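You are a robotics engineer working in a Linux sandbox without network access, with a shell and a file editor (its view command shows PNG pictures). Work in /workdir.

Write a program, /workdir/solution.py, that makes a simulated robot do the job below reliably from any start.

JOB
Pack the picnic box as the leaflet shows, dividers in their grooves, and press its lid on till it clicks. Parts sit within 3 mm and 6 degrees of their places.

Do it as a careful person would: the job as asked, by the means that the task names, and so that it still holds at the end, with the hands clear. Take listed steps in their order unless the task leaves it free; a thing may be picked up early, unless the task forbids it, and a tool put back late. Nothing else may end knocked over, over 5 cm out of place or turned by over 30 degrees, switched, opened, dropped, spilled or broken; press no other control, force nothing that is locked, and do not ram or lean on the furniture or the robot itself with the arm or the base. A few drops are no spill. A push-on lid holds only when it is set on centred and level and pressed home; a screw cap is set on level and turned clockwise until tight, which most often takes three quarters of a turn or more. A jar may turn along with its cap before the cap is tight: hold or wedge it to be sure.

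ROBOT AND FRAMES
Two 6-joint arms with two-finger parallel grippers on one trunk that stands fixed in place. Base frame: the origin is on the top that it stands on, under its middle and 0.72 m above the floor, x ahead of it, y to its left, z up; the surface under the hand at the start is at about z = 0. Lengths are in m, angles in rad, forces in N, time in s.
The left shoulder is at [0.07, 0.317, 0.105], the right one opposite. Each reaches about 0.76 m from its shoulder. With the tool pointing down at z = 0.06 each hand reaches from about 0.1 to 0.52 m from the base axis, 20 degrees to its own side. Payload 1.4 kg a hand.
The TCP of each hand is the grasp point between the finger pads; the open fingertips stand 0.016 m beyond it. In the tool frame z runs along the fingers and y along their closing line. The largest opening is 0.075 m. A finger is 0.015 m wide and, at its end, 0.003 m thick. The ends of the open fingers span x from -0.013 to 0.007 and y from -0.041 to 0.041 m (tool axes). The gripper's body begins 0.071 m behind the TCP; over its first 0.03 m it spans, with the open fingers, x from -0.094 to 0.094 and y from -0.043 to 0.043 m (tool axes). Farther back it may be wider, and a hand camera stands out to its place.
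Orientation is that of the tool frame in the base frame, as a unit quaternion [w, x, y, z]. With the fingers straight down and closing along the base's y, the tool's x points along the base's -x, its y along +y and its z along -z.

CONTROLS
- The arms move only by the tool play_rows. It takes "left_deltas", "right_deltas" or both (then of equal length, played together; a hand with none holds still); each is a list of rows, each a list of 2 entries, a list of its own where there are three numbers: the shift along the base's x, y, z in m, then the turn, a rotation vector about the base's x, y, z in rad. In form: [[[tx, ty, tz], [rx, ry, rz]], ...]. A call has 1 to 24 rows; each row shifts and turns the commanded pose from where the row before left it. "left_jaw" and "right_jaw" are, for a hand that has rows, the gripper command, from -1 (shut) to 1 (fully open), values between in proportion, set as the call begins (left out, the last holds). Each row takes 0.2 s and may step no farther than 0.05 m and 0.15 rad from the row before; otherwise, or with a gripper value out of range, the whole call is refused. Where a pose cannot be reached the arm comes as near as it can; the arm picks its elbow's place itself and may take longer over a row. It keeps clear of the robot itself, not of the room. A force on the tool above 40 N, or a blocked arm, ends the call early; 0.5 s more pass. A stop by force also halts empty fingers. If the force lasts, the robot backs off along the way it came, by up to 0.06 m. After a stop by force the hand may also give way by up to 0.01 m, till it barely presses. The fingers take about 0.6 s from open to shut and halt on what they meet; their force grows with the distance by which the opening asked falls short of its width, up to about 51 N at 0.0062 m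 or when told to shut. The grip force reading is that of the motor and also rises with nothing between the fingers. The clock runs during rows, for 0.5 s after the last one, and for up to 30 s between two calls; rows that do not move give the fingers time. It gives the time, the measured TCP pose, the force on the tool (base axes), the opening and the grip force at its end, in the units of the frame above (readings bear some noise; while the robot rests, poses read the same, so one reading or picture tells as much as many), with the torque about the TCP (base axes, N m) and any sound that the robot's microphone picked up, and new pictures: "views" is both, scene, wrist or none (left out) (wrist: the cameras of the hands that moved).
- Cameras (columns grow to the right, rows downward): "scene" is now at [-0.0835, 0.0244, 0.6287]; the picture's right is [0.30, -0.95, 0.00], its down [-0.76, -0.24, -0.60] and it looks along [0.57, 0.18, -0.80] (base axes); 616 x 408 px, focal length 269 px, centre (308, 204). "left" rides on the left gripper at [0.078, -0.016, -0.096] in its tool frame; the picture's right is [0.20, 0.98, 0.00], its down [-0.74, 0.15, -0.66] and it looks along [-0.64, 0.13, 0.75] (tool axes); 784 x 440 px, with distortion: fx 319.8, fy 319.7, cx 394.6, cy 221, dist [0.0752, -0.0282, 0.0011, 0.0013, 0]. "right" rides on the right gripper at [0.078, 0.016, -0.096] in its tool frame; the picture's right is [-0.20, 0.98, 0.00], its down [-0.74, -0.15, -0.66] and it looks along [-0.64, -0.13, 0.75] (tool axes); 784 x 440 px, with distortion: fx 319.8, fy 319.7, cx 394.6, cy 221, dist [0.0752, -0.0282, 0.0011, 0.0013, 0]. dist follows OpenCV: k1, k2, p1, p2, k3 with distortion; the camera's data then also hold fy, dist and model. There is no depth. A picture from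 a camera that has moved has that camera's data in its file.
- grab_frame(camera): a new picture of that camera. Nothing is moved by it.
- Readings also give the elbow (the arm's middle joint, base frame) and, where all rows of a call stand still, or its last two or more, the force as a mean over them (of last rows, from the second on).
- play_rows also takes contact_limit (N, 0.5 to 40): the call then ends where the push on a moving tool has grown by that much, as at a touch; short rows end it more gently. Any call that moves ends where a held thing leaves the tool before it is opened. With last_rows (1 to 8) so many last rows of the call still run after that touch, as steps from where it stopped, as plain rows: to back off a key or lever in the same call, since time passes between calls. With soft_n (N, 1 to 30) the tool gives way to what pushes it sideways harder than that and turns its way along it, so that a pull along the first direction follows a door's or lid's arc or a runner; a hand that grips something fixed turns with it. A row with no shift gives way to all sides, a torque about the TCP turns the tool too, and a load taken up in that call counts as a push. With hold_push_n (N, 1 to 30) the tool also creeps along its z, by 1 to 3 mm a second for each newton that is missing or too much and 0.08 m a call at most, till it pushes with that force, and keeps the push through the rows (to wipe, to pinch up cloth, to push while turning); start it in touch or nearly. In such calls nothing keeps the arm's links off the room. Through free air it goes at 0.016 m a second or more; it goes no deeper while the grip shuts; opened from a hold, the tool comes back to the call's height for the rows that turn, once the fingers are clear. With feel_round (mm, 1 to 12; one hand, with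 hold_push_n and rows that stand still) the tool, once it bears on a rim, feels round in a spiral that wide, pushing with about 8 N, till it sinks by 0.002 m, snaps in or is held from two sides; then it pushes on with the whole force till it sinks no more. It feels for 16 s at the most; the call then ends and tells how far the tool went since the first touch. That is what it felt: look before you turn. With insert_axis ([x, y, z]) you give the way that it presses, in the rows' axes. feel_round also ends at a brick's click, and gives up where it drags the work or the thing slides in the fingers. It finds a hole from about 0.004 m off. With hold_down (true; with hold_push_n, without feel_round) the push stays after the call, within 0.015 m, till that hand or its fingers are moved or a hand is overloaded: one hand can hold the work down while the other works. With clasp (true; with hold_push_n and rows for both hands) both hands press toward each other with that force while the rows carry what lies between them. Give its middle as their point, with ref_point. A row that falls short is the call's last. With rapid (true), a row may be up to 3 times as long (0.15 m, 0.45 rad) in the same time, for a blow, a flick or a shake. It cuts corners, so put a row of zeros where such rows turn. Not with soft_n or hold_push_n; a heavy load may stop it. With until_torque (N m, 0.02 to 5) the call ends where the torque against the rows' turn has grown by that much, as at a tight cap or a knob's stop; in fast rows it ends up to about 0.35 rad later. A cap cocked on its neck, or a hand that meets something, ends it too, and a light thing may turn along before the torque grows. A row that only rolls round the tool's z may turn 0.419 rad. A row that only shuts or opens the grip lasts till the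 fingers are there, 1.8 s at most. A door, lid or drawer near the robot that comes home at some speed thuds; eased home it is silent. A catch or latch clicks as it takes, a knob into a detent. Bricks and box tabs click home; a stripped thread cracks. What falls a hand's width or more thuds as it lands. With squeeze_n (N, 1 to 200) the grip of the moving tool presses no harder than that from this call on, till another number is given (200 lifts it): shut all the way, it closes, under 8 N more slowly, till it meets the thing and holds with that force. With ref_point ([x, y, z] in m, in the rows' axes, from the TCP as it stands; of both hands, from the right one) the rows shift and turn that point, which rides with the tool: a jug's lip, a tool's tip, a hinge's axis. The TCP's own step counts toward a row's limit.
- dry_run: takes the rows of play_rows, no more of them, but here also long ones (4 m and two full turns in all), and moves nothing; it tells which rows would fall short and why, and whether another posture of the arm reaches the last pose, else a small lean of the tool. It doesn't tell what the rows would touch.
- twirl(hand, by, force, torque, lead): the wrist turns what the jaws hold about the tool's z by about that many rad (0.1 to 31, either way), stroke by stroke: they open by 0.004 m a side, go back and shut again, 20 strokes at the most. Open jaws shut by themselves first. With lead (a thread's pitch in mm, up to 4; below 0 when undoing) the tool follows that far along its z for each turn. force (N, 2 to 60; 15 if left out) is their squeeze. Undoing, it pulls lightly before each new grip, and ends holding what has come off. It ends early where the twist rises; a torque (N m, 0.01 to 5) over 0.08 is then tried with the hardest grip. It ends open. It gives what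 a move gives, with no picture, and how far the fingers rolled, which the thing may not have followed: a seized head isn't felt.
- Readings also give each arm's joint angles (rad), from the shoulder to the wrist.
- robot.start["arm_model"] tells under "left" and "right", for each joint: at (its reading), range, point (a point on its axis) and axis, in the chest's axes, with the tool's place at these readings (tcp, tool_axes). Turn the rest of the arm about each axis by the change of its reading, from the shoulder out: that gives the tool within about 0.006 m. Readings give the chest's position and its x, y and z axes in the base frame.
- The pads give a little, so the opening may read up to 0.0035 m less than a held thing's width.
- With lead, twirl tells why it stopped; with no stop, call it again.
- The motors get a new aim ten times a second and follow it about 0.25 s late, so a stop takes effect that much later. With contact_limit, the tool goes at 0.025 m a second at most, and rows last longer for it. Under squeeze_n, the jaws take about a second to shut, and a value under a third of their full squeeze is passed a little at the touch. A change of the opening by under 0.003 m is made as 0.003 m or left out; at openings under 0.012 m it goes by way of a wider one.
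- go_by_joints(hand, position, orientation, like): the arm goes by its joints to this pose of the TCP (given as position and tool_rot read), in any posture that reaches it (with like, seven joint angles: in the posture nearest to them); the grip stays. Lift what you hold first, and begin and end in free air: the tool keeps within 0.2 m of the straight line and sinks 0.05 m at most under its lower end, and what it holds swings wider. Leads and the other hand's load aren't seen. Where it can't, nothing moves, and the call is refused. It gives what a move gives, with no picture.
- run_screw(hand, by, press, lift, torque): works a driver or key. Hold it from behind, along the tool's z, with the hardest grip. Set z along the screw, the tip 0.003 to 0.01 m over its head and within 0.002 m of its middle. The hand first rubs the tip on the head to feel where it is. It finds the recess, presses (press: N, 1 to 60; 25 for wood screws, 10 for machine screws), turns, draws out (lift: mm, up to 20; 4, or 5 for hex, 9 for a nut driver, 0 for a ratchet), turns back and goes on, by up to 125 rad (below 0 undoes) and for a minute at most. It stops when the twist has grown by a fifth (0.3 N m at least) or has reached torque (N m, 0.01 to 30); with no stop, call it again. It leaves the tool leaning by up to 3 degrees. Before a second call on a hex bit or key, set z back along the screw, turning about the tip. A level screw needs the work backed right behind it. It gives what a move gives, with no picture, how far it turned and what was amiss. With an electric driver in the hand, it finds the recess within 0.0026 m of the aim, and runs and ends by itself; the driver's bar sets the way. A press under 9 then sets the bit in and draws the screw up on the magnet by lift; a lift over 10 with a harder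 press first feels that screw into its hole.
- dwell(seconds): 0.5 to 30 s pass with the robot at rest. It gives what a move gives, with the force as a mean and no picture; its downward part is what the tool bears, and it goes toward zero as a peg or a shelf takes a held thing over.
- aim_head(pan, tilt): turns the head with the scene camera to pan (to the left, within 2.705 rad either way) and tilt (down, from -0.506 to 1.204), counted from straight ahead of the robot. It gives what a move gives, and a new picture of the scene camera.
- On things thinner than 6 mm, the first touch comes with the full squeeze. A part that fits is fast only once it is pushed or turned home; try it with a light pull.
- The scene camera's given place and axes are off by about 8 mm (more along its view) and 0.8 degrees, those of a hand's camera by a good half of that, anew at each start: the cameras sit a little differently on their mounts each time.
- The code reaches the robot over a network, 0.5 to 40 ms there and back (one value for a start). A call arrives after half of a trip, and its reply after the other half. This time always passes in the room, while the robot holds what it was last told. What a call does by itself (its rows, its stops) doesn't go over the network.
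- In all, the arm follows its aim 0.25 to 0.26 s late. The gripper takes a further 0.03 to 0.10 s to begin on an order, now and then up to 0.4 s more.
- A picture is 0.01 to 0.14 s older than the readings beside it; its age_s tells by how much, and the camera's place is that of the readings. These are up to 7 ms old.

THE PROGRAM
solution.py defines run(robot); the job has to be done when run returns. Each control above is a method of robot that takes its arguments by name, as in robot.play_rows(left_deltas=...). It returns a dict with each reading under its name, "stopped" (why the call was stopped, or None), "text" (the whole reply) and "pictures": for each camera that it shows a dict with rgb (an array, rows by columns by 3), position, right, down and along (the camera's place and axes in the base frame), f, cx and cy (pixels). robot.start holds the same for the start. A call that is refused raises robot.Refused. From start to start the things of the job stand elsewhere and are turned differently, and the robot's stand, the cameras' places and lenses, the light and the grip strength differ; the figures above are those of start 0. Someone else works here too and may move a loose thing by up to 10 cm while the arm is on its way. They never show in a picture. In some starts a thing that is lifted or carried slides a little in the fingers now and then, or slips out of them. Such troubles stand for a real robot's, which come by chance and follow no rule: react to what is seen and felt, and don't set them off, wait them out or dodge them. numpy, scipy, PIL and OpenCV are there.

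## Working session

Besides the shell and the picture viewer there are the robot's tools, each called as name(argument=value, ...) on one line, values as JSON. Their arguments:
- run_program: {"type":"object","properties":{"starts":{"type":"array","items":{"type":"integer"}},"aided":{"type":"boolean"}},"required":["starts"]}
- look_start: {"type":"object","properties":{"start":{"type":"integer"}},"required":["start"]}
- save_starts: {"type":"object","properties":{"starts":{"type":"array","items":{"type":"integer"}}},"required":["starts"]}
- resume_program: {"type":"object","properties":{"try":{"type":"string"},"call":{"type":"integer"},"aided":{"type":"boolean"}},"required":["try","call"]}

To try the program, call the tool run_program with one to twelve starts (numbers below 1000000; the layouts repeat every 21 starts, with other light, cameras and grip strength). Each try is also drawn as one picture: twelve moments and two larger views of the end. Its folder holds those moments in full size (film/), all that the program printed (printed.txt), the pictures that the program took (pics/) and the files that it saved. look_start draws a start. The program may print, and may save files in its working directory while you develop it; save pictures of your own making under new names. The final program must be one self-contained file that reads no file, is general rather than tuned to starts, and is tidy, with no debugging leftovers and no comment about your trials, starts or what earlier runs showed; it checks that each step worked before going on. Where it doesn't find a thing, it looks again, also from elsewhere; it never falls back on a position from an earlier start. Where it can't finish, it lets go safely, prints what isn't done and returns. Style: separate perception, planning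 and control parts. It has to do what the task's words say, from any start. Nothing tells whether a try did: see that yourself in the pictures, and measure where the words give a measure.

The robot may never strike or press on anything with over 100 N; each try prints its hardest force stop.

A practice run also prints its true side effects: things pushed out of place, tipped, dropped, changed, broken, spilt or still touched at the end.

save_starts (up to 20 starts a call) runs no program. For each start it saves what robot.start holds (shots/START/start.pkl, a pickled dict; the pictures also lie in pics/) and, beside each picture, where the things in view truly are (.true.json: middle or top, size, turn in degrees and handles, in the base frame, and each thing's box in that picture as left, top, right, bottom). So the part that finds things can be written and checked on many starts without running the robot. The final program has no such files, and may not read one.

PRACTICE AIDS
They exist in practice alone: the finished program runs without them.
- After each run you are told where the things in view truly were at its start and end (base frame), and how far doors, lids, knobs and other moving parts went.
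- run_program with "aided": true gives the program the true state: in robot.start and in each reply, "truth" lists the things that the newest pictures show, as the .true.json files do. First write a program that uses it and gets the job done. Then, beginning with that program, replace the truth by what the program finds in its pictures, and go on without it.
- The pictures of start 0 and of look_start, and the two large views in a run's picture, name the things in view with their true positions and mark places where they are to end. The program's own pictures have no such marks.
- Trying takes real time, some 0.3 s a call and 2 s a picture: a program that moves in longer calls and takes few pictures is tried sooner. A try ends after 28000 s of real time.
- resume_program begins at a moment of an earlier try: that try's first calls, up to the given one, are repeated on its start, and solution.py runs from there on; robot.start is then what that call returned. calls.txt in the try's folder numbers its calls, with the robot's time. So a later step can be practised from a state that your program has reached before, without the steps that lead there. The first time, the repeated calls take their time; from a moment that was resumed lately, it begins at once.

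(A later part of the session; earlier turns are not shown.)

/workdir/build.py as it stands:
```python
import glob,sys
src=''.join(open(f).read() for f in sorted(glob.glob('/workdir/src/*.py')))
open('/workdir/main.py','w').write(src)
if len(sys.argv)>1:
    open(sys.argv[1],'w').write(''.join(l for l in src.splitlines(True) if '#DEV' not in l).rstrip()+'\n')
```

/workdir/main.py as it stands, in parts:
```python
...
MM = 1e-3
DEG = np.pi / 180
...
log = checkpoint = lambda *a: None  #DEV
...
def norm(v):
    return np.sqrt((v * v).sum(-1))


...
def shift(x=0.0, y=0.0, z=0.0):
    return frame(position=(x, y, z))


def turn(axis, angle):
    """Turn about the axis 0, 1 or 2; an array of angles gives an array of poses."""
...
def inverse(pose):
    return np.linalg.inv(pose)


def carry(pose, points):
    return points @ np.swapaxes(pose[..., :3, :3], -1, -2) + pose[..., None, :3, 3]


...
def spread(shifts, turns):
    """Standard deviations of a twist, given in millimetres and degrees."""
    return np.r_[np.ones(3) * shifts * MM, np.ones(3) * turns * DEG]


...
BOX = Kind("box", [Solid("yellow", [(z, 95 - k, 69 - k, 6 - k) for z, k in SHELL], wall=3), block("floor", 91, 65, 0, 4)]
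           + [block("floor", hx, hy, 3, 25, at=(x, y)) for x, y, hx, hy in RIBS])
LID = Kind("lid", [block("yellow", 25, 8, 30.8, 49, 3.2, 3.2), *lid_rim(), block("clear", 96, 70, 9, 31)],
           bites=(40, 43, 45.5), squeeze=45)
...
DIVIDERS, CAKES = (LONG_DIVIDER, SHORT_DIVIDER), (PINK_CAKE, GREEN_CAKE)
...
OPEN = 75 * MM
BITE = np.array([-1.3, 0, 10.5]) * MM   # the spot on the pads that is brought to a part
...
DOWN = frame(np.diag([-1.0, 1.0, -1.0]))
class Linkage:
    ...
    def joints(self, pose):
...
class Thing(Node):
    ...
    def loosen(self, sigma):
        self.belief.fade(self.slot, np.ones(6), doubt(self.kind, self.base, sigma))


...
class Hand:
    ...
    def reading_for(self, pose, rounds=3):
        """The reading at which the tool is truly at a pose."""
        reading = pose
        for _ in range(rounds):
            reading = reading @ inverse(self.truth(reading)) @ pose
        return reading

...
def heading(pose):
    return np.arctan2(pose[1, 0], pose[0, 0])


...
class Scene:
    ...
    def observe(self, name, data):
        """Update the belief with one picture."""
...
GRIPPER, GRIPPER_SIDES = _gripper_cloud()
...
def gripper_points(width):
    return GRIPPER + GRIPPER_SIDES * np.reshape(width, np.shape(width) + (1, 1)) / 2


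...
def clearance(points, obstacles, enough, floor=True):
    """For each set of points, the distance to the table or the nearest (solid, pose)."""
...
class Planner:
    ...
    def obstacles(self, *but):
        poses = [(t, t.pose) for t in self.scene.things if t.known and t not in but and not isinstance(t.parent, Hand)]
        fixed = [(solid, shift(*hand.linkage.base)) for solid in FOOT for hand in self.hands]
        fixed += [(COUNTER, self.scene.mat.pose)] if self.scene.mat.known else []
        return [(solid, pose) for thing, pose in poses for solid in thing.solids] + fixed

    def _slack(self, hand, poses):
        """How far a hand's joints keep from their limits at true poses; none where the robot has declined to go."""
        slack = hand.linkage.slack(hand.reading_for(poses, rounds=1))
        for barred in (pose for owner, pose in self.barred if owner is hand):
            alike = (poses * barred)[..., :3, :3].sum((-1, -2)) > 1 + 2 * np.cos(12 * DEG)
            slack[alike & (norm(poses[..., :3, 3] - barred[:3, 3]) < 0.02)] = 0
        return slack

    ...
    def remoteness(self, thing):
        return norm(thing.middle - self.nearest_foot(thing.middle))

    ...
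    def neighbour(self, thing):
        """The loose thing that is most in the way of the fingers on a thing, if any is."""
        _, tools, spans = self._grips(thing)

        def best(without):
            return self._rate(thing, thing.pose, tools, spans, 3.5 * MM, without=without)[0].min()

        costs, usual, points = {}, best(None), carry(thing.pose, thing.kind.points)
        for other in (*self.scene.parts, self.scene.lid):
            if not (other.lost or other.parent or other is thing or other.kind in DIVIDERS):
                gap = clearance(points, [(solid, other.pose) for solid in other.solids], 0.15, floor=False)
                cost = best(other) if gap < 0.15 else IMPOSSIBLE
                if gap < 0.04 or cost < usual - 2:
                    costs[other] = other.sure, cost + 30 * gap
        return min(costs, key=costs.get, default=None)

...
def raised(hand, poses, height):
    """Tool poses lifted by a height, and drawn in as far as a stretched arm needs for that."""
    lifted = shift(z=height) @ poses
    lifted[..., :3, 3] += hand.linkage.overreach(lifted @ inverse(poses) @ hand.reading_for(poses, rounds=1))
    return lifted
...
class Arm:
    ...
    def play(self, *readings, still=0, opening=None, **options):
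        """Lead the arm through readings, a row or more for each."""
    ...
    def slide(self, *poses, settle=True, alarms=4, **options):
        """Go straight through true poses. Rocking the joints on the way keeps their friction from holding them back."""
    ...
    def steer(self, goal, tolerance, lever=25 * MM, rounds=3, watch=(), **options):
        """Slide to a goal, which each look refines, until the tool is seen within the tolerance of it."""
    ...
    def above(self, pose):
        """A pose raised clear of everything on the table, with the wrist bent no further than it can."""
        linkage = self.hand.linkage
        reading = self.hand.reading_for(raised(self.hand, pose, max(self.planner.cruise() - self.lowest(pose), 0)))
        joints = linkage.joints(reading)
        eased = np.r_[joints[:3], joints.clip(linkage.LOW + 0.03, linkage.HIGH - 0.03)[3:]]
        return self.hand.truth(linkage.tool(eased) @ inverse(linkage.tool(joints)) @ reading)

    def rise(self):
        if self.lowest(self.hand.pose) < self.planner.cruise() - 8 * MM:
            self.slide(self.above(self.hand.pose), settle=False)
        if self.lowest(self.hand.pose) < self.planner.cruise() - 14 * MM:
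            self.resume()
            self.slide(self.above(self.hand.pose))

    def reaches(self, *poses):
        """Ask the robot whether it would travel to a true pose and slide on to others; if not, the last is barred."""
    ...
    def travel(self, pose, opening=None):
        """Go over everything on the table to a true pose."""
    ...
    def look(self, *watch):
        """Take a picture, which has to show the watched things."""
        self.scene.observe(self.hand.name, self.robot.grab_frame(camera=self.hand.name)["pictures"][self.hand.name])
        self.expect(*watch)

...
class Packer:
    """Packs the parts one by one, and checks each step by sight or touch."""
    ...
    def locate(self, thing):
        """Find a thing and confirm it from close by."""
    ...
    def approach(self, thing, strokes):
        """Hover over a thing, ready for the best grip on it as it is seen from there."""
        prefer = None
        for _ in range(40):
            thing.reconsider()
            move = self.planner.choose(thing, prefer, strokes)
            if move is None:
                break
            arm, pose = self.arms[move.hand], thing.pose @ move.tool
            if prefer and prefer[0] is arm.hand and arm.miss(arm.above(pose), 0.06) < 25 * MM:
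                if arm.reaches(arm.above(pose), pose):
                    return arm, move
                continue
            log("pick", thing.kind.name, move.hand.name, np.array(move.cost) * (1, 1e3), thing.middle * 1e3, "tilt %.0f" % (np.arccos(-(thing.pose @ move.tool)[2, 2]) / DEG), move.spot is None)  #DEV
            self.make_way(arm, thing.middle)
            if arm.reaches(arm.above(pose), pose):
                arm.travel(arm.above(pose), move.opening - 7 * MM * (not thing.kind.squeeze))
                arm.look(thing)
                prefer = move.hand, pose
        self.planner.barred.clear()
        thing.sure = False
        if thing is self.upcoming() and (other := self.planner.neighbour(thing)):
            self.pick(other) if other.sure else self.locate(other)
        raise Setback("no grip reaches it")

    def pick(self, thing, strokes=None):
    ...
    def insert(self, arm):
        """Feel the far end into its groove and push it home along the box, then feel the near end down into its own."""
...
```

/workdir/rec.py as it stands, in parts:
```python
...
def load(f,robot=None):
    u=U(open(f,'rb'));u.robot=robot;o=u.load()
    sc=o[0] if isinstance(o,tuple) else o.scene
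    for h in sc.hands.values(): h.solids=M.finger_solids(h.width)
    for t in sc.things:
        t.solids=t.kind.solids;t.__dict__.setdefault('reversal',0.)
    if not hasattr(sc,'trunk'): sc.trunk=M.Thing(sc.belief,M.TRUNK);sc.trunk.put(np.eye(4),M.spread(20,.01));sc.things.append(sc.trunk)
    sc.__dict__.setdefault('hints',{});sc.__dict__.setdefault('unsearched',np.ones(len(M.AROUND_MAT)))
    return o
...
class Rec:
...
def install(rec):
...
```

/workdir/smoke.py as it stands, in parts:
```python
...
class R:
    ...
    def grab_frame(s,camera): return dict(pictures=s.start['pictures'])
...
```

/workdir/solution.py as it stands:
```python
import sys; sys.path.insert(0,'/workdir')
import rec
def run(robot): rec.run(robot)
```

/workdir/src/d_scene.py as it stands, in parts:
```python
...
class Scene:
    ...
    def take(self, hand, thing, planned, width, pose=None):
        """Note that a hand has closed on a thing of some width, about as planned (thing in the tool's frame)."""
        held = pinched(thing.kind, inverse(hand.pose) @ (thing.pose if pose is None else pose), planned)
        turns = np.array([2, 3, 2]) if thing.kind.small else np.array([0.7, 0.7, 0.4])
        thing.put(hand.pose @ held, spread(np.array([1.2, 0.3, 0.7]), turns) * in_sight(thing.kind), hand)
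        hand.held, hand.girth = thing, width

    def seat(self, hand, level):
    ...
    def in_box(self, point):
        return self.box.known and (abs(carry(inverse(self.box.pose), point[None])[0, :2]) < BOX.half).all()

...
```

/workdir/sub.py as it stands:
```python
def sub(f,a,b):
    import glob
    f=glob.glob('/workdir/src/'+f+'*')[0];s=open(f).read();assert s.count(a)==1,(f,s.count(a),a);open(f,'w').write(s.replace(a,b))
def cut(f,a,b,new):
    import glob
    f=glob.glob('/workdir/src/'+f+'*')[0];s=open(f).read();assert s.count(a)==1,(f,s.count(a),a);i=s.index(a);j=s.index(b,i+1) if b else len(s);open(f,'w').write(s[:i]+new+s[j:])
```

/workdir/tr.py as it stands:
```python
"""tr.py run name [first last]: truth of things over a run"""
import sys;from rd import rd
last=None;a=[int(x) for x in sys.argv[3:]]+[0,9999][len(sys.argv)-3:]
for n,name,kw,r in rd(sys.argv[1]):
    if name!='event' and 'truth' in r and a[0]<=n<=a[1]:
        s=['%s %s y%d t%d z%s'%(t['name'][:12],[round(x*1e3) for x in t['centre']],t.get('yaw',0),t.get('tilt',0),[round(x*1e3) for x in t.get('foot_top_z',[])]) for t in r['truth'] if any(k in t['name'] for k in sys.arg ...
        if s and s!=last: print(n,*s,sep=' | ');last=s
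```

```bash
cd /workdir && sed -n 213,254p src/d_scene.py; sed -n 285,725p src/d_scene.py
```

```text
def in_sight(kind):
    """How far the hand's camera is trusted with each way of shifting in the fingers.

    It sees a divider edge on, and a squashed cake's outline hardly tells how it leans.
    """
    return np.array([0.2, 1, 0.5, 1, 0.05, 1] if kind in DIVIDERS else [0.7, 1, 1, 1, 0.25, 1] if kind in CAKES else [1] * 6)


def pinched(kind, held, planned):
    """A thing's pose in the tool's frame once the pads have centred it and turned it flat against them."""
    axis = held[:3, :3] @ planned[1, :3]
    if kind.is_round:
        axis = np.array([0, 1, 0]) - held[:3, 2] * held[1, 2]
    swing = np.cross(axis / norm(axis), (0, 1, 0))
    held = shift(*BITE) @ twisted(np.r_[0, 0, 0, swing]) @ shift(*-BITE) @ held
    return shift(y=-carry(held, kind.middle[None])[0, 1]) @ held


class Scene:
    """Finds and follows everything on the table in the pictures it is given."""

    def __init__(self, start):
        self.belief = belief = Belief()
        self.hands = {name: Hand(belief, name, start) for name in HANDS}
        self.cameras = {name: hand.camera for name, hand in self.hands.items()}
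        self.cameras["scene"] = Node(belief, sigma=spread(np.array([8, 8, 14]), 0.9))
        self.gains = dict.fromkeys(self.cameras, np.array([0.95, 1.0, 1.12]))
        self.mat, self.box, self.leaflet, self.rack, self.cloth, self.lid, self.trunk = (
            Thing(belief, kind) for kind in (MAT, BOX, LEAFLET, RACK, CLOTH, LID, TRUNK))
        self.trunk.put(np.eye(4), spread(0.5, 0.01))    # the base frame stands on it
        self.parts = [Thing(belief, kind) for kind, *_ in PLAN]
        self.things = [self.mat, self.box, *self.parts, self.lid, self.leaflet, self.rack, self.cloth, self.trunk]
        self.count, self.focus = 0, None
        self.hints = {}         # by kind, the points where the scene camera has seen its paint
        self.unsearched = np.ones(len(AROUND_MAT))      # the odds that a missing thing has been overlooked there
        self.phantoms = []      # (kind, point) that a close look did not bear out

    def read(self, reply):
        for hand in self.hands.values():
            hand.read(reply)

    def lose(self, thing):
        """Note that a thing is no longer where it was believed to be."""
        if isinstance(thing.parent, Hand):
            thing.parent.held = None
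            thing.put(resting(thing.kind, thing.pose, thing.middle * (1, 1, 0)), spread(20, 20))
        if thing.sure:
            self.unsearched = 1 + 9.0 * (norm(carry(self.mat.pose, AROUND_MAT) - thing.middle) < 0.13)
        thing.sure, thing.seen, thing.missed = False, -1, self.count

    def refute(self, thing):
        """Note that what was taken for a thing from afar is something else."""
        self.phantoms += [(thing.kind, thing.middle)] if thing.known else []
        self.lose(thing)
        if thing is not self.box:
            thing.parent = thing.base = None

    def shows(self, thing):
        """Whether the last picture showed a thing where it is now believed to be."""
        return thing.seen == self.count

    def jostle(self):
        """Allow for the box, and for what is in it, having been touched."""
        self.box.loosen(spread(np.array([0.6, 0.6, 0]), np.array([0, 0, 0.3])))
        for thing in self.parts:
            if thing.parent is self.box and thing.kind.small:
                thing.loosen(spread(np.array([0.4, 0.4, 0.1]), np.array([0.3, 0.3, 1])))

    def observe(self, name, data):
        """Update the belief with one picture."""
        self.count += 1
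        for hand, thing in ((hand, hand.held) for hand in self.hands.values() if hand.held):
            thing.loosen(spread(np.array([0.2, 0.05, 0.2]), np.array([0.1, 0.5, 0.1])) * in_sight(thing.kind))
            if not thing.kind.squeeze:
                thing.squash(np.clip((hand.width + 0.4 * MM) / hand.girth, 0.6, 1) ** (0.5 if thing.kind in CAKES else 1))
        self.picture, self.camera = Picture(data, self.gains[name]), self.cameras[name]
        self.close = name != "scene"
        self.fits = []  #DEV
        if not self.close:
            self.camera.base = camera_pose(data)
            if not self.mat.known:
                self._find_mat()
        if not self.mat.known or (self.close and not self.leaflet.known):
            return
        if self._balance(name):
            self.picture = Picture(data, self.gains[name])
        self._calibrate()
        self._regain()
        plain = self.picture
        boxed = Picture(data, self.gains[name], LID_VEIL) if self._under_lid() else plain
        for thing in (self.mat, self.box, *self.parts, self.lid):
            self.picture = boxed if self.box in (thing, thing.parent) and thing is not self.lid else plain
            if thing.known and (thing.sure or (not thing.lost and (not self.close or thing in (self.mat, self.box)))):
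                self._follow(thing)
        self._anchor()
        if not self.close and not self.leaflet.known:
            self._find_surroundings()
        sought = [t for t in (self.box, self.lid, *self.parts)
                  if (t.lost or (self.close and not t.sure)) and not isinstance(t.parent, Hand)]
        for kind in dict.fromkeys(t.kind for t in sought):
            self._search([t for t in sought if t.kind is kind])
        if not self.rack.sure:
            self._find_rack()
        for thing in self.parts:
            if thing.kind.small and not (thing.sure or thing.lost or thing.parent) and self._displaced(thing):
                self.refute(thing)
        for thing in self.parts:
            if self.close and self.shows(thing) and thing.toppled and not isinstance(thing.parent, Hand):
                thing.reversal += self._weigh_ends(thing)
        if self.focus and self.focus.lost:
            self._note_searched()

    # ---- what a picture should show ---------------------------------------------------

    def _others(self, *but):
        """Everything else that can hide a thing, as (solid, pose in the camera's frame)."""
        view = inverse(self.camera.pose)
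        nodes = [t for t in self.things if t.known and t is not self.mat] + list(self.hands.values())
        nodes = [node for node in nodes if node not in but]
        poses = [view @ node.pose for node in nodes]
        return [(solid, pose) for node, pose in zip(nodes, poses) for solid in node.solids if solid.paint != "clear"]

    def _under_lid(self):
        """Whether the box is seen through the lid's dome."""
        view = inverse(self.camera.pose)
        return (self.lid.parent is not None and self.box.known
                and hidden(carry(view, self.box.middle[None]), [(LID.solids[-1], view @ self.lid.pose)], 0.0)[0])

    def _limbs(self):
        view = inverse(self.camera.pose)
        return [(solid, view @ hand.linkage.links(hand.joints)[link]) for hand in self.hands.values() for link, solid in LIMBS]

    def _relation(self, node):
        """A node's pose in the camera's frame, its twist per error, and that twist's covariance."""
        slopes = adjoint(inverse(node.pose)) @ (node.slopes() - self.camera.slopes())
        return inverse(self.camera.pose) @ node.pose, slopes, slopes @ self.belief.cov @ slopes.T

    def _on_level(self, pixels, height):
        """Where the sight lines through pixels meet a level plane."""
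        eye = self.camera.pose
        rays = self.picture.rays(np.asarray(pixels, float)) @ eye[:3, :3].T
        return eye[:3, 3] + rays * ((height - eye[2, 3]) / rays[:, 2:].clip(max=-1e-3))

    def _blobs(self, mask, height, least):
        """The patches of a mask, each as a sample of its points on a level plane and its area there."""
        count, labels, stats, _ = cv2.connectedComponentsWithStats(mask.astype("u1"))
        for label in range(1, count):
            x, y, width, rows, size = stats[label]
            if size >= least:
                pixels = np.argwhere(labels[y:y + rows, x:x + width] == label)[::size // 1500 + 1, ::-1] + (x, y)
                points = self._on_level(pixels, height)
                depth = carry(inverse(self.camera.pose), points)[:, 2].mean()
                yield points, size * (depth / self.picture.focal[0]) ** 2

    def _balance(self, name):
        """Set the camera's white balance from the bare mat; tells whether it changed."""
        grid = np.stack(np.meshgrid(np.arange(-0.38, 0.39, 0.01), np.arange(-0.13, 0.14, 0.01), [0.006]), -1)
        points = carry(inverse(self.camera.pose) @ self.mat.pose, grid.reshape(-1, 3))
        points = points[self.picture.shows(self.picture.pixels(points))]
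        points = points[~hidden(points, self._others(self.mat), 8 * MM)]
        pixels = self.picture.pixels(points)[None]
        bare = probe(self.picture.paint("mat"), pixels)[0] > 0.2 if len(points) else np.zeros(0, bool)
        if bare.sum() < 120:
            return False
        gain = MAT_COLOUR / np.median(probe(self.picture.raw, pixels)[0][bare], axis=0)
        changed = abs(gain / self.gains[name] - 1).max() > 0.05
        self.gains[name] = (gain + self.gains[name]) / 2 if self.close and not changed else gain
        return changed

    # ---- following known things -------------------------------------------------------

    def _accept(self, match, slopes, pose, middle, radius, fault=0.12 * MM):
        """Fuse a match, allowing for small faults of the shape and the lens."""
        blur = fault + 0.15 * norm((pose @ shift(*middle))[:3, 3]) / self.picture.focal[0]
        change = adjoint(shift(*middle))
        floor = change @ np.diag(np.repeat([blur, blur / radius], 3) ** 2) @ change.T
        soften = np.linalg.inv(np.eye(6) + match.information @ floor)
        self.belief.update(slopes, soften @ match.information, soften @ match.pull)

    def _calibrate(self):
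        """Learn from the fingers how a hand's camera sits on its mount."""
        hand = self.camera.parent
        if hand is None or hand.width < 20 * MM or np.trace(self.belief.cov[self.camera.slot, self.camera.slot]) < 1e-6:
            return
        pose, slopes, covariance = self._relation(hand)
        match = fit(self.picture, hand.solids, pose, covariance, self._others(hand), rounds=7)
        self.fits.append(("fingers", match))  #DEV
        if match and match.count > 120 and match.support > 0.8:
            self._accept(match, slopes, pose, np.zeros(3), 0.05)

    def _anchor(self):
        """Tie the belief to the base frame by the foot of the robot's trunk."""
        pose, slopes, _ = self._relation(self.trunk)
        match = self._track(self.trunk, self._others(self.trunk)) if not self.close or norm(pose[:3, 3]) < 0.3 else None
        self.fits.append(("trunk", match))  #DEV
        if match and match.support > 0.7 + 0.1 * self.close and match.count > (35 if self.close else 12):
            self._accept(match, slopes, pose, np.zeros(3), 0.05, 1 * MM)

    def _regain(self):
        """If the mat is out of place in a hand's picture, see whether the arm stands otherwise than believed."""
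        hand, others, belief = self.camera.parent, self._others(self.mat), self.belief
        match = hand and self._track(self.mat, others)
        if not match or match.count < 60 or match.support > 0.75:
            return
        plain = belief.mean.copy(), belief.cov.copy()
        best = self._agreement(match) + 0.12, *plain
        belief.mean, belief.cov = (array.copy() for array in plain)
        hand.mistrust()
        wary, (pose, _, covariance) = belief.cov.copy(), self._relation(self.mat)
        root = np.linalg.cholesky(covariance + 1e-12 * np.eye(6))
        ways = np.linalg.svd(Outline(self.picture, MAT.solids, pose, others).slopes(pose) @ root, full_matrices=False)[2]
        for way in (0 * ways[0], *ways[:3], *-ways[:3]):
            belief.mean, belief.cov = plain[0].copy(), wary.copy()
            near = fit(self.picture, MAT.solids, pose @ twisted(1.5 * root @ way), covariance, others)
            other = near and fit(self.picture, MAT.solids, pose, covariance, others, near.pose)
            if other and other.count > 60 and other.support > max(0.75, match.support + 0.1):
                best = max(best, (self._agreement(other), belief.mean, belief.cov), key=lambda entry: entry[0])
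            if best[0] > 0.92:
                break
        _, belief.mean, belief.cov = best
        self.fits.append(("REGAIN %.2f" % best[0] + "!" * (best[1] is not plain[0]), match))  #DEV

    def _agreement(self, match):
        """Take in a match of the mat, and tell how well the mat and the box then agree with the picture."""
        pose, slopes, _ = self._relation(self.mat)
        self._accept(match, slopes, pose, MAT.middle, MAT.radius)
        box = self.box.known and self._track(self.box, self._others(self.box, *self._riders(self.box)))
        return (match.support + box.support) / 2 if box and box.count > 80 else match.support

    def _riders(self, thing):
        """Dividers in their grooves are fitted as one with the box, whose own edges are easily mistaken."""
        return [part for part in self.parts if part.packed and part.parent is thing and part.kind in DIVIDERS]

    def _track(self, thing, others, slack=np.zeros(6)):
        """Fit a thing near where it is believed to be, allowing it to have strayed by a slack."""
        pose, _, covariance = self._relation(thing)
        covariance = covariance + doubt(thing.kind, thing.base, slack)
        solids = thing.solids + [solid.placed(rider.local) for rider in self._riders(thing) for solid in rider.solids]
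        outline = Outline(self.picture, solids, pose, others)
        if len(outline) < 16:
            return None
        moves = outline.slopes(pose)
        reach = 3 * np.sqrt(((moves @ covariance) * moves).sum(1)).max()
        starts = [None]
        if reach > 6 and thing.kind is not MAT:
            starts = [slide_onto(self.picture, solids, pose, others, min(reach, 70))[0]]
        if thing.kind in DIVIDERS and slack.any():
            starts += [pose @ shift(k * slack[0]) for k in (-2, -1, 1, 2)]
        if thing.kind.mark.blends and slack.any():
            starts += [pose @ shift(x * MM, y * MM) for x, y in ((0, 0), (2, 0), (-2, 0), (0, 2), (0, -2))]
        if thing.kind.small and isinstance(thing.parent, Hand) and slack.any():     # it may have swung between the pads
            swings = shift(*BITE) @ turn(1, np.array([-18, 18, -36, 36]) * DEG) @ shift(*-BITE)
            starts += list(pose @ inverse(thing.local) @ swings @ thing.local)
        if thing is self.box and self.close:    # its rims have several edges side by side
            starts += [pose @ shift(x * MM, y * MM) for x, y in ((0, 0), (3, 0), (-3, 0), (0, 3), (0, -3))]
        best, puff = None, 4 if thing.kind in CAKES and isinstance(thing.parent, Hand) else 0.25
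        for match in filter(None, (fit(self.picture, solids, pose, covariance, others, s, puff=puff) for s in starts)):
            if best is None or match.support > best.support + 0.015:
                best = match
< truncated lines 261-267 >
...      if thing is self.box:
            return [(spread(np.array([k, k, 0.3]), np.array([0.3, 0.3, 1.5 + k / 4])), 0.88) for k in (3, 22)]
        if isinstance(thing.parent, Hand):
            return [(spread(np.array([k / 2, 0.3, k]), np.array([0.5, 6, 0.5])) * in_sight(thing.kind), 0.8) for k in (3, 7)]
        flat, at_stake = np.array([1, 1, 0.05, 0.03, 0.03, 1]), thing is self.focus
        if thing.parent is self.box and thing.kind.small:
            return [(flat * spread(3, 6), 0.7), (spread(4, 10), 0.5 * at_stake)]
        if thing is self.mat or (thing.kind in DIVIDERS and thing.parent is self.box):
            return [(spread(3, 6), 0.7 * at_stake)]
        level, bound = flat if thing.kind in DIVIDERS else 1, 0.75 if thing.kind.small else 0.88
        return [(level * spread(3, 6), bound), (level * spread(9, 14), bound * at_stake)]

    def _follow(self, thing):
        kind = thing.kind
        distance = norm(thing.middle - self.camera.pose[:3, 3])
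        if (thing.packed and kind.small) or (thing.sure and not self.close) or (self.close and distance > 0.26 + 2 * kind.radius):
            return
        others, strayed = self._others(thing, *self._riders(thing)), np.zeros(6)
        match = self._track(thing, others)
        steady = thing.parent is not None and kind is not LID
        for slack, bound in self._slacks(thing):
            if match and match.support < bound and match.count > 24 and self.close:
                wider, gain = self._track(thing, others, slack), (1.5 if steady else 1.1) / np.sqrt(match.count)
                if wider and wider.support > max(0.65, match.support + gain) and wider.count > 0.7 * match.count:
                    match, strayed = wider, slack
                    self.fits.append(("WIDE", None))  #DEV
        self.fits.append((kind.name, match))  #DEV
        if match and match.support > (0.35 if kind is MAT and not self.close else 0.45 if isinstance(thing.parent, Hand) else 0.55):
            thing.loosen(strayed + spread(np.array([0.08, 0.08, 0.03]), 0.2) * kind.small)
            pose, slopes, _ = self._relation(thing)
            self._accept(match, slopes, pose, kind.middle, kind.radius)
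            thing.seen, thing.sure = self.count, thing.sure or self.close
        elif match and match.count > (45 if steady else 30) and match.support < 0.3 and not thing.packed:
            thing.missed = self.count

    def _weigh_ends(self, thing):
        """What the picture says for a toppled thing being the other way round."""
        kind, pose = thing.kind, self._relation(thing)[0]
        if kind is OMELETTE:
            return swirl_score(self.picture, pose @ kind.flip) - swirl_score(self.picture, pose)
        loose, others = doubt(kind, np.eye(4), spread(1.5, 8)), self._others(thing)
        believed, turned = (fit(self.picture, kind.solids, way, loose, others) for way in (pose, pose @ kind.flip))
        slope = np.clip(thing.pose[2, 2], -0.15, 0.15) * (kind in CAKES)    # a cake's narrower top lies lower
        return slope + (turned.snugness - believed.snugness if believed and turned else 0)

    # ---- finding things ---------------------------------------------------------------

    def _enter(self, thing, pose, sigma, parent=None):
        """Enter a newly found thing; where it lies on its level is known only as seen from the camera."""
        thing.put(pose, np.r_[0.3, 0.3, sigma[2:]], parent)
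        sighting = np.linalg.inv(doubt(thing.kind, pose, np.r_[sigma[:2], np.ones(4)]))
        self.belief.update(self._relation(thing)[1], sighting, np.zeros(6))

    def _find_mat(self):
        """The mat is the cool rectangle on the warm table that bears the box; its y axis points ahead."""
        cell, (_, saturation, value) = 0.005, self.picture.hsv
        span = np.arange(-200, 201) * cell
        grid = np.stack(np.meshgrid(span, span, [MAT.height]), -1)[:, :, 0]
        pixels = self.picture.pixels(carry(inverse(self.camera.pose), grid))
        coolness = probe((1 - saturation / 0.35).clip(0, 1) * (value > 0.25), pixels) * self.picture.shows(pixels)
        yellow = probe(self.picture.paint("yellow"), pixels) * self.picture.shows(pixels)
        length, width = np.round(2 * MAT.half / cell).astype(int)
        best = 0.25, None
        for yaw in range(-180, 0, 3):
            spin = cv2.getRotationMatrix2D((200, 200), yaw, 1)
            plan, box = (cv2.warpAffine(image.astype("f4"), spin, image.shape) for image in (coolness, yellow))
            band, ends = cv2.blur(plan, (length, 5)), cv2.blur(plan, (5, width))
            sides = np.maximum(*(np.roll(band, k * (width // 2 + 3), 0) for k in (-1, 1)))
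            ends = np.maximum(*(np.roll(ends, k * (length // 2 + 3), 1) for k in (-1, 1)))
            borne = cv2.dilate(cv2.blur(box, (30, 22)), np.ones((width // 3, length // 2)))
            score = (cv2.blur(plan, (length, width)) - 0.7 * sides - 0.3 * ends) * (borne / 0.6).clip(0, 1)
            row, column = np.unravel_index(score.argmax(), score.shape)
            if score.max() > best[0]:
                best = score.max(), turn(2, yaw * DEG) @ shift(span[column], span[row])
        print(best[0]) if PRINT else 0  #DEV
        if best[1] is not None:
            self._enter(self.mat, best[1], spread(np.array([20, 20, 0.1]), np.array([0.01, 0.01, 3])))

    def on_mat(self, point):
        """How far a point lies inside the mat's edge, seen from above."""
        return (MAT.half - abs(carry(inverse(self.mat.pose), np.atleast_2d(point))[:, :2])).min(1)

    def level(self, point):
        return MAT.height * np.clip(0.5 + self.on_mat(point)[0] / 0.03, 0, 1)

    def in_box(self, point):
        return self.box.known and (abs(carry(inverse(self.box.pose), point[None])[0, :2]) < BOX.half).all()

    def _rest(self, kind, lean, yaw, point):
        """The pose, and the doubt about it, of a thing at rest with its middle over a point."""
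        inside, boxed = self.on_mat(point)[0], kind is not BOX and self.in_box(point)
        astride = abs(inside) < (kind.radius + 10 * MM if kind.small else 25 * MM)
        level = RACK_FLOOR if kind in DIVIDERS and not boxed else self.level(point)
        level += boxed * (BOX.height - 4 * MM if kind is LID else FLOOR)
        pose = resting(kind, turn(2, yaw) @ turn(1, lean * DEG), (point[0], point[1], level))
        tilt = 12 if lean or boxed or (astride and kind.small) else 3 if astride or kind.small else 0.3
        return pose, spread(np.array([10, 10, 10 if boxed else 3 if astride else 0.5]), np.array([tilt, tilt, 12]))

    def _candidates(self, kind, wanted):
        """Points over which lies a patch of a kind's topmost paint that nothing else accounts for."""
        mark, size = kind.mark, np.sort(kind.mark.high - kind.mark.low)
        view = inverse(self.camera.pose)
        screen = [(LEAFLET.solids[0], view @ self.leaflet.pose)]
        if not self.close and kind is ROLL:     # the arms are black and white too
            screen += self._limbs()
        owners = [(solid, view @ other.pose) for other in self.things
                  if not other.lost and other not in wanted and any(s.paint == mark.paint for s in other.solids)
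                  and not (kind is LID and self.close and self.in_box(other.middle))
                  for solid in other.solids if solid.paint != "clear"]
        mask = self.picture.paint(mark.paint) > 0.5
        for points, area in self._blobs(mask, mark.centre[2] + 4 * MM, 40 if self.close else 3):
            point, seen = points.mean(0), carry(view, points)
            u, v, _ = carry(inverse(self.mat.pose), point[None])[0]
            if (0.08 < area / (size[1] * size[2]) < 3 and abs(u) < 0.6 and -0.4 < v < 0.3
                    and 0.06 < min(norm(point - hand.linkage.base) for hand in self.hands.values()) < 0.85
                    and norm(point[:2]) > 65 * MM
                    and not (self.cloth.known and norm((point - self.cloth.middle)[:2]) < 0.055)
                    and (not self.close or norm(seen.mean(0)) < 0.3 + kind.radius)
                    and hidden(seen, screen, 3 * MM).mean() < 0.5 and hidden(2 * seen, owners, 2 * MM).mean() < 0.6):
                yield point

    def _recognise(self, kind, point, others):
        """Try a kind over a point in each of its ways of resting; gives the best (merit, pose, sigma, match)."""
        view, eye = inverse(self.camera.pose), self.camera.pose[:3, 3]
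        reach = np.clip(kind.radius * self.picture.focal[0] / norm(carry(view, point[None])[0]) / 2, 3, 30)
        trials, found = [], []
        for lean in (0, *kind.topples):
            step = 15 if not kind.small else 30 if self.close else 45
            yaws = range(-90, 90, step) if not kind.is_round else range(0, 360, step) if lean else [0]
            for yaw in yaws:
                pose, sigma = self._rest(kind, lean, heading(self.mat.pose) + yaw * DEG, point)
                mark = carry(pose, kind.mark.centre[None])[0]
                pose[:3, 3] += eye + (point - eye) * (mark[2] - eye[2]) / (point[2] - eye[2]) - mark
                slid, score = slide_onto(self.picture, kind.solids, view @ pose, others, reach)
                trials.append((score + 0.1 * (lean == 0), pose, sigma, slid))
        for score, pose, sigma, slid in sorted(trials, key=lambda trial: -trial[0])[:4 if self.close else 2]:
            if kind in DIVIDERS and self.close and abs(slid[:3, 1] @ slid[:3, 3]) < 0.25 * norm(slid[:3, 3]):
                break   # seen end on, its ends are too easily mistaken
            slopes = adjoint(inverse(pose)) @ self.camera.slopes()
            covariance = doubt(kind, pose, sigma) + slopes @ self.belief.cov @ slopes.T
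            match = fit(self.picture, kind.solids, view @ pose, covariance, others, slid) if score > 0.15 else None
            if match and match.count > 20 and match.contrast > 0.3:
                found.append((match.support + match.contrast + 0.05 * (pose[2, 2] > 0.9), pose, sigma, match))
        return max(found, key=lambda entry: entry[0], default=(0,))

    def _worth_a_try(self, point, wanted):
        """A patch is examined if it lies where a wanted thing should be, or could be in the hand's way."""
        if not self.close and any(kind is wanted[0].kind and norm((p - point)[:2]) < 0.03 for kind, p in self.phantoms):
            return False
        if any(t.known and norm((t.middle - point)[:2]) < 25 * MM + t.kind.radius / 3 for t in wanted):
            return True
        lost = [t for t in wanted if t.lost]
        if self.box in lost:
            return True
        if self.focus in lost:
            return self.close or self.focus.parent is self.box or not self.in_box(point)
        handy = not self.close or norm((self.camera.parent.pose[:3, 3] - point)[:2]) < 0.12
        return bool(lost) and handy and not self.in_box(point)

    def _search(self, wanted):
        """Look for things of one kind that are unknown, gone from their place or not yet seen from close by."""
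        kind, others = wanted[0].kind, self._others(*wanted)
        points = [point for point in self._candidates(kind, wanted) if self._worth_a_try(point, wanted)]
        if kind.mark.blends and self.close and self.focus in wanted and self.focus.parent is self.box:
            points += [self.focus.middle + (x, y, 0) for x, y in itertools.product((0, -0.02, 0.02), repeat=2)]
        if self.close and self.focus in wanted and not self.focus.lost:
            points.append(carry(self.focus.pose, kind.mark.centre[None])[0])
        found = [self._recognise(kind, point, others) for point in points]
        if not self.close:
            self.hints.setdefault(kind, []).extend(points)
        taken = [t.middle for t in self.parts if t.kind is kind and not t.lost and t not in wanted]
        for merit, pose, sigma, match in sorted((f for f in found if f[0] > 1.0), key=lambda entry: -entry[0]):
            middle = (self.camera.pose @ match.pose @ shift(*kind.middle))[:3, 3]
            there = [t for t in wanted if t.known and norm(t.middle - middle) < 15 * MM + kind.radius]
            lost = [t for t in wanted if t.lost]
            thing = min(there or lost, key=lambda t: norm(t.middle - middle) if t.known else 0.12, default=None)
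            if thing and all(norm(middle - other) > min(kind.half) for other in taken):
                self.fits.append((kind.name + " found %.2f" % merit, match))  #DEV
                self._enter(thing, pose, sigma, self.box if kind is not BOX and self.in_box(middle) else None)
                self._accept(match, self._relation(thing)[1], inverse(self.camera.pose) @ pose, kind.middle, kind.radius)
                thing.seen, thing.missed, thing.reversal = self.count, -1, 0.0
                thing.sure = self.close and (thing is self.focus and match.support > 0.92 if kind in DIVIDERS else match.support > 0.75)
                wanted.remove(thing)
                taken.append(middle)

    def _displaced(self, thing):
        """Whether the picture shows some other part where a thing was thought to be."""
        return not self.shows(thing) and any(
            other.kind.small and other.sure and self.shows(other) and norm(other.middle - thing.middle) < min(other.kind.half) + 8 * MM
            for other in self.parts)

    def _note_searched(self):
        points = carry(inverse(self.camera.pose) @ self.mat.pose, AROUND_MAT)
        shown = self.picture.shows(self.picture.pixels(points), 25) & (points[:, 2] > 0)
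        shown &= ~hidden(points, self._others() + ([] if self.close else self._limbs()), 10 * MM)
        self.unsearched[shown] *= np.where(norm(points[shown]) < 0.28, 0.1, 1) if self.close else 0.65

    def _find_surroundings(self):
        """The leaflet leans behind the mat, and a cloth may lie near it."""
        behind, sigma = self.mat.pose @ shift(y=0.18) @ turn(0, -30 * DEG), spread(np.array([15, 15, 1]), 1)
        match = fit(self.picture, LEAFLET.solids, inverse(self.camera.pose) @ behind, doubt(LEAFLET, behind, sigma), [])
        self.fits.append(("leaflet", match))  #DEV
        self.leaflet.put(self.camera.pose @ match.pose if match and match.support > 0.5 else behind, sigma, self.mat)
        patches = [(area, points.mean(0)) for points, area in self._blobs(self.picture.paint("teal") > 0.5, 0.025, 60)
                   if self.on_mat(points.mean(0))[0] > -0.3]
        if patches:
            self.cloth.put(shift(*max(patches, key=lambda patch: patch[0])[1][:2]), spread(5, 1), self.mat)

    def _find_rack(self):
        """The rack lies under the two dividers while they stand side by side."""
        long, short = self.parts[:2]
        if long.known and short.known and not (long.parent or short.parent) and norm(long.middle - short.middle) < 0.06:
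            x, y, _ = (long.middle + short.middle) / 2
            self.rack.put(shift(x, y, MAT.height) @ turn(2, heading(long.pose)), spread(1, 1), self.mat)
            self.rack.sure = long.sure and short.sure
```

```bash
cd /workdir && for d in runs/03[3-6]*; do s=${d##*start}; l=$((s%21)); grep -m2 "pick lid" $d/dev.txt | awk -v d=$d -v l=$l '{print d, "L"l, $0}' ; done | awk '{gsub(/\[|\]/," ");if($9>4.5)print}' | cut -c1-150; cat > a.py <<'E'
import rec,sys,time
from main import *
np.set_printoptions(precision=3)
pk=rec.load('runs/036_start103/snap/cp0574.pkl');sc=pk.scene;pl=pk.planner;t=sc.lid;h=sc.hands['left']
print(t.middle,pl.remoteness(t),h.foot,heading(t.pose)/DEG,sc.mat.middle,sc.box.middle,sc.belief.mean[h.offsets]/DEG,h.linkage.joints(h.reading));print(h.pose,h.reading)
E
python3 a.py; python3 tr.py 36.103 "box,board" 560 560
```

```text
runs/033_start15 L15  473  651.7  1520 pick lid left  4.7 3.3   655.8 460.2  30.8  tilt 47 False
runs/033_start20 L20  166  217.0   576 pick lid left  4.9 3.2   649.2 460.   34.7  tilt 54 False
runs/033_start20 L20  485  642.8  1575 pick lid left  4.6 3.3   645.9 456.   31.6  tilt 47 False
runs/033_start4 L4  531  724.5  1672 pick lid left  6.4 3.3   686.7 491.5  30.6  tilt 59 False
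runs/033_start8 L8  464  607.2  1360 pick lid left  6.  3.4   724.9 486.7  30.7  tilt 63 False
runs/034_start19 L19  203  278.3   730 pick lid left  9.  4.8   732.9 485.1  29.9  tilt 64 False
runs/034_start19 L19  543  738.1  1839 pick lid left  10.2  3.4   730.7 488.8  29.7  tilt 62 False
runs/034_start64 L1  487  663.1  1681 pick lid left  4.8 3.3   644.1 479.4  31.   tilt 47 False
runs/034_start69 L6  617  842.7  2061 pick lid left  4.6 3.3   646.2 457.4  31.8  tilt 47 False
runs/034_start74 L11  608  814.4  2082 pick lid left  5.6 3.2   666.2 443.5  30.9  tilt 54 False
runs/034_start75 L12  451  591.5  1557 pick lid left  6.1 3.3   709.2 458.9  31.   tilt 59 False
runs/035_start84 L0  470  651.8  1555 pick lid left  6.3 5.9   718.2 485.2  31.4  tilt 63 False
runs/035_start85 L1  451  651.8  1518 pick lid left  4.9 3.3   662.  468.5  30.6  tilt 47 False
runs/035_start88 L4  487  729.8  1689 pick lid left  6.5 3.4   690.5 500.4  30.6  tilt 63 False
runs/035_start91 L7  425  565.1  1311 pick lid left  6.1 3.3   668.1 476.1  30.6  tilt 59 False
runs/035_start91 L7  436  576.6  1335 pick lid left  6.1 3.4   667.7 475.9  30.8  tilt 63 False
runs/035_start92 L8  522  704.8  1717 pick lid left  5.6 5.8   723.2 479.2  30.8  tilt 59 False
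runs/035_start93 L9  236  322.5   791 pick lid left  8.  3.4   696.7 457.8  30.9  tilt 63 False
runs/035_start95 L11  437  628.3  1415 pick lid left  5.8 3.2   676.  448.3  30.9  tilt 54 False
runs/036_start100 L16  459  645.6  1446 pick lid left  5.8 3.2   681.5 483.1  31.   tilt 54 False
runs/036_start103 L19  560  754.2  1678 pick lid left  12.   3.1   757.7 486.3  30.5  tilt 64 False
runs/036_start104 L20  159  216.9   560 pick lid left  4.9 3.2   645.5 472.9  31.1  tilt 54 False
runs/036_start104 L20  492  677.8  1571 pick lid left  4.6 3.3   647.5 474.1  30.5  tilt 47 False
runs/036_start108 L3  257  357.5   928 pick lid left  4.6 5.7   696.5 428.8  30.   tilt 54 False
runs/036_start108 L3  540  740.5  1753 pick lid left  5.3 5.7   704.  428.7  31.1  tilt 54 False
runs/036_start114 L9  486  719.0  1657 pick lid left  5.8 3.3   707.1 469.8  31.3  tilt 59 False
runs/036_start96 L12  482  635.4  1454 pick lid left  5.9 5.8   706.1 478.7  30.3  tilt 59 False
runs/036_start98 L14  389  523.2  1258 pick lid left  4.6 3.3   651.  471.   31.2  tilt 47 False
runs/036_start99 L15  466  671.9  1601 pick lid left  4.8 3.3   663.5 452.5  31.2  tilt 47 False
[0.758 0.486 0.03 ] 0.7151166908864074 [0.068 0.301 0.001] 141.77496127928043 [0.453 0.295 0.003] [0.406 0.234 0.019] [-0.109  1.061  0.127 -2.041 -0.611 -1.305] [0.241 1.132 0.754 0.161 0.116 0.061]
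[[-0.409 -0.34   0.847  0.749]
 [-0.142  0.94   0.309  0.483]
 [-0.901  0.006 -0.433  0.055]
 [ 0.     0.     0.     1.   ]] [[-0.423 -0.363  0.83   0.738]
 [-0.166  0.932  0.323  0.484]
 [-0.89  -0.001 -0.455  0.049]
 [ 0.     0.     0.     1.   ]]
560 | picnic box [392, 236, 19] y-135 t0 z[6, 32] | picnic lunch [438, 297, 9] y-135 t0 z[0, 18]
```

```bash
cd /workdir && cat > e.py <<'E'
from sub import *
sub('d','''        hand.held, hand.girth = thing, width
''','''        hand.held, hand.girth, thing.handled = thing, width, True
''')
sub('d','''            if thing and all(norm(middle - other) > min(kind.half) for other in taken):
''','''            outline = carry(self.camera.pose @ match.pose, kind.middle + 0.9 * (kind.points[::4] - kind.middle))
            boxed = kind is not BOX and any(map(self.in_box, (middle, *outline * (1 if kind is LID else np.nan))))
            if thing and (thing.handled or not boxed) and all(norm(middle - other) > min(kind.half) for other in taken):
''')
sub('d','''            outline = carry(self.camera.pose @ match.pose, kind.middle + 0.9 * (kind.points[::4] - kind.middle))
            boxed = kind is not BOX and any(map(self.in_box, (middle, *outline * (1 if kind is LID else np.nan))))
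''','''            body = carry(self.camera.pose @ match.pose, kind.middle + 0.7 * (kind.points - kind.middle))
            boxed = kind is not BOX and self.in_box(body)   # only the robot puts things there
''')
sub('d','''    def in_box(self, point):
        return self.box.known and (abs(carry(inverse(self.box.pose), point[None])[0, :2]) < BOX.half).all()''',
'''    def in_box(self, points):
        """Whether a point, or any of several, lies over the box."""
        return self.box.known and (abs(carry(inverse(self.box.pose), np.atleast_2d(points))[:, :2]) < BOX.half).all(1).any()''')
sub('e','''if not (other.lost or other.parent or other is thing or other.kind in DIVIDERS):''','''if other.known and not (other.parent or other is thing or other.kind in DIVIDERS):''')
sub('e','''costs[other] = other.sure, cost + 30 * gap''','''costs[other] = other.sure and not other.lost, cost + 30 * gap''')
sub('f','''self.pick(other) if other.sure else self.locate(other)''','''self.pick(other) if other.sure and not other.lost else self.locate(other)''')
E
python3 e.py; sed -n 50,74p src/d_scene.py; cat x_drag.py
```

```text
    def slopes(self):
        """The twist of this node, about the base frame's origin, per error."""
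        slopes = self.parent.slopes() if self.parent else np.zeros((6, len(self.belief.mean)))
        slopes[:, self.slot] += adjoint(self.pose)
        return slopes


class Thing(Node):
    """A part or an obstacle. It is known once found, and sure once seen from close by."""

    def __init__(self, belief, kind):
        super().__init__(belief)
        self.kind, self.solids = kind, kind.solids
        self.sure, self.seen, self.missed = False, -1, -1
        self.packed = False     # checked in its place, and left alone since
        self.reversal = 0.0     # the evidence that its top is where its foot is believed to be

    @property
    def known(self):
        return self.base is not None

    @property
    def lost(self):
        return not self.known or self.missed > self.seen

import sys; sys.path.insert(0,'/workdir')
import rec,numpy as np,itertools
import main as M
from main import *
TIP=np.array([1.2,0,15.8])*MM
def poses_at(pl,hand,thing,point):
    x,y,_=point-hand.linkage.base
    ways=list(itertools.product(range(40,66,2),(0,45,-45,60,-60,75,-75,90,-90),range(-20,21,5)))
    R=np.array([turn(2,np.arctan2(y,x)+p*DEG)@turn(1,-t*DEG)@turn(2,f*DEG)@DOWN for t,f,p in ways])
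    pts=carry(R,gripper_points(0.)[GRIPPER[:,2]>15*MM]);R[:,:3,3]=point-pts[np.arange(len(R)),pts[...,2].argmin(1)]
    room=clearance(carry(R,gripper_points(0.)),pl.obstacles(thing),15*MM);slack=pl._slack(hand,R);J=hand.linkage.joints(hand.reading_for(R,1))
    cost=np.exp(-room/(4*MM))+np.exp(-(J[:,2]-.5)/.15)+1e3*(slack<.04)+1e3*(room<1*MM)
    i=cost.argmin();M.log('way',ways[i],cost[i],room[i]*1e3,J[i]);return R[i]
def run(robot):
    r=rec.Rec(robot);log=rec.install(r);pk=M.Packer(r);sc=pk.scene;pl=pk.planner;s=rec.start_no()
    sc.observe('scene',r.start['pictures']['scene']);pk.locate(sc.box)
    hand=sc.hands['left'];arm=pk.arms[hand]
    def truth(t):
        c=[x for x in r.truth if x['name']=='seaweed rice roll'];x=min(c,key=lambda x:norm(np.array(x['centre'])-t.middle));return np.array(x['centre'])*1e3,x['tilt']
    pk.inspect(carry(sc.mat.pose,np.array([[-.33,-.08,0]]))[0],distance=.1)
    t=max((t for t in sc.parts if t.kind is ROLL and t.known),key=lambda t:norm(t.middle-hand.linkage.base));pk.locate(t)
    for k in range(3):
        log('AT',t.middle*1e3,truth(t),norm((t.middle-hand.linkage.base)[:2]))
        way=(hand.linkage.base-t.middle)*(1,1,0);way/=norm(way)
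        if sc.on_mat(t.middle)[0]<-.017: way=-sc.mat.pose[:3,1]
        top=lambda:carry(t.pose,np.array([[0,0,.03]]))[0]-way*6*MM
        pose=poses_at(pl,hand,t,top());d=top()
        goal=lambda h:shift(*(top()-d+(0,0,h*MM)))@pose
        print(arm.reaches(arm.above(pose),pose))
        arm.travel(arm.above(pose),opening=0);arm.look()
        arm.steer(lambda:raised(hand,goal(0),14*MM),3*MM)
        arm.slide(goal(0));arm.look();log('TOUCH',truth(t),hand.force)
        g=goal(-5);arm.slide(g,settle=False);log('PRESS',truth(t),hand.force)
        for j in range(1,5):
            arm.play(hand.reading_for(shift(*way*j*10*MM)@g),still=1);log('DRAG',truth(t),hand.force,(hand.pose@shift(*TIP))[:3,3]*1e3)
        arm.look();arm.rise();sc.lose(t);arm.play(still=2,opening=OPEN);pk.locate(t)
    log('AT',t.middle*1e3,truth(t),norm((t.middle-hand.linkage.base)[:2]))
```

```bash
cd /workdir && cat > e.py <<'E'
from sub import *
sub('d','''        self.packed = False     # checked in its place, and left alone since
''','''        self.handled = False    # whether it has been in a hand
        self.packed = False     # checked in its place, and left alone since
''')
E
python3 e.py; sed -i "s/t.__dict__.setdefault('reversal',0.)/t.__dict__.setdefault('reversal',0.);t.__dict__.setdefault('handled',t.parent is not None)/" rec.py; python3 build.py && cat > x_haul.py <<'E'
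import sys; sys.path.insert(0,'/workdir')
import rec,numpy as np,itertools
import main as M
from main import *
def foothold(pl,hand,lid,inset=14*MM):
    near=carry(inverse(lid.pose),hand.linkage.base[None])[0]
    point=carry(lid.pose,np.r_[np.clip(near[:2],inset-LID.solids[-1].high[:2],LID.solids[-1].high[:2]-inset),.031][None])[0]
    x,y,_=point-hand.linkage.base
    R=turn(2,np.arctan2(y,x))@turn(1,-np.arange(0,66,5)*DEG)@DOWN
    pts=carry(R,gripper_points(0.)[GRIPPER[:,2]>15*MM]);R[:,:3,3]=point-pts[np.arange(len(R)),pts[...,2].argmin(1)]
    room=clearance(carry(R,gripper_points(0.)),pl.obstacles(lid),15*MM);slack=pl._slack(hand,R);J=hand.linkage.joints(hand.reading_for(R,1))
    cost=np.exp(-room/(4*MM))+np.exp(-(J[:,2]-.5)/.15)+1e3*(slack<.04)+1e3*(room<1*MM)+np.arange(len(R))*.03
    i=cost.argmin();M.log('way',i*5,cost[i],room[i]*1e3,J[i]);return R[i]
def run(robot):
    r=rec.Rec(robot);log=rec.install(r);pk=M.Packer(r);sc=pk.scene;pl=pk.planner
    sc.observe('scene',r.start['pictures']['scene']);pk.locate(sc.box)
    hand=sc.hands['left'];arm=pk.arms[hand];t=sc.lid
    def truth():
        x=[x for x in r.truth if x['name']=='snap lid']
        return x and (np.array(x[0]['centre'])*1e3,x[0]['tilt'],x[0]['yaw'])
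    pk.locate(t)
    for depth in (4,8):
        log('AT',t.middle*1e3,truth(),pl.remoteness(t))
        way=(hand.linkage.base-t.middle)*(1,1,0);way/=norm(way)
        pose=foothold(pl,hand,t);d=t.middle
        goal=lambda h:shift(*(t.middle-d+(0,0,h*MM)))@pose
        print(arm.reaches(arm.above(pose),pose))
        arm.travel(arm.above(pose),opening=0);arm.look()
        arm.steer(lambda:raised(hand,goal(0),14*MM),3*MM)
        arm.slide(goal(0));arm.look();log('TOUCH',truth(),hand.force)
        g=goal(-depth);arm.slide(g,settle=False);log('PRESS',truth(),hand.force)
        for j in range(1,4):
            arm.play(hand.reading_for(shift(*way*j*10*MM)@g),still=1);arm.robot.grab_frame(camera='left');log('DRAG',truth(),hand.force,(hand.pose@shift(*BITE))[:3,3]*1e3)
        arm.rise();t.loosen(spread(np.array([20,20,1]),np.array([1,1,10])));t.sure=False;arm.play(still=2,opening=OPEN);pk.locate(t)
    log('AT',t.middle*1e3,truth(),pl.remoteness(t))
E
cat x_haul.py > solution.py
```

```text
(no output)
```

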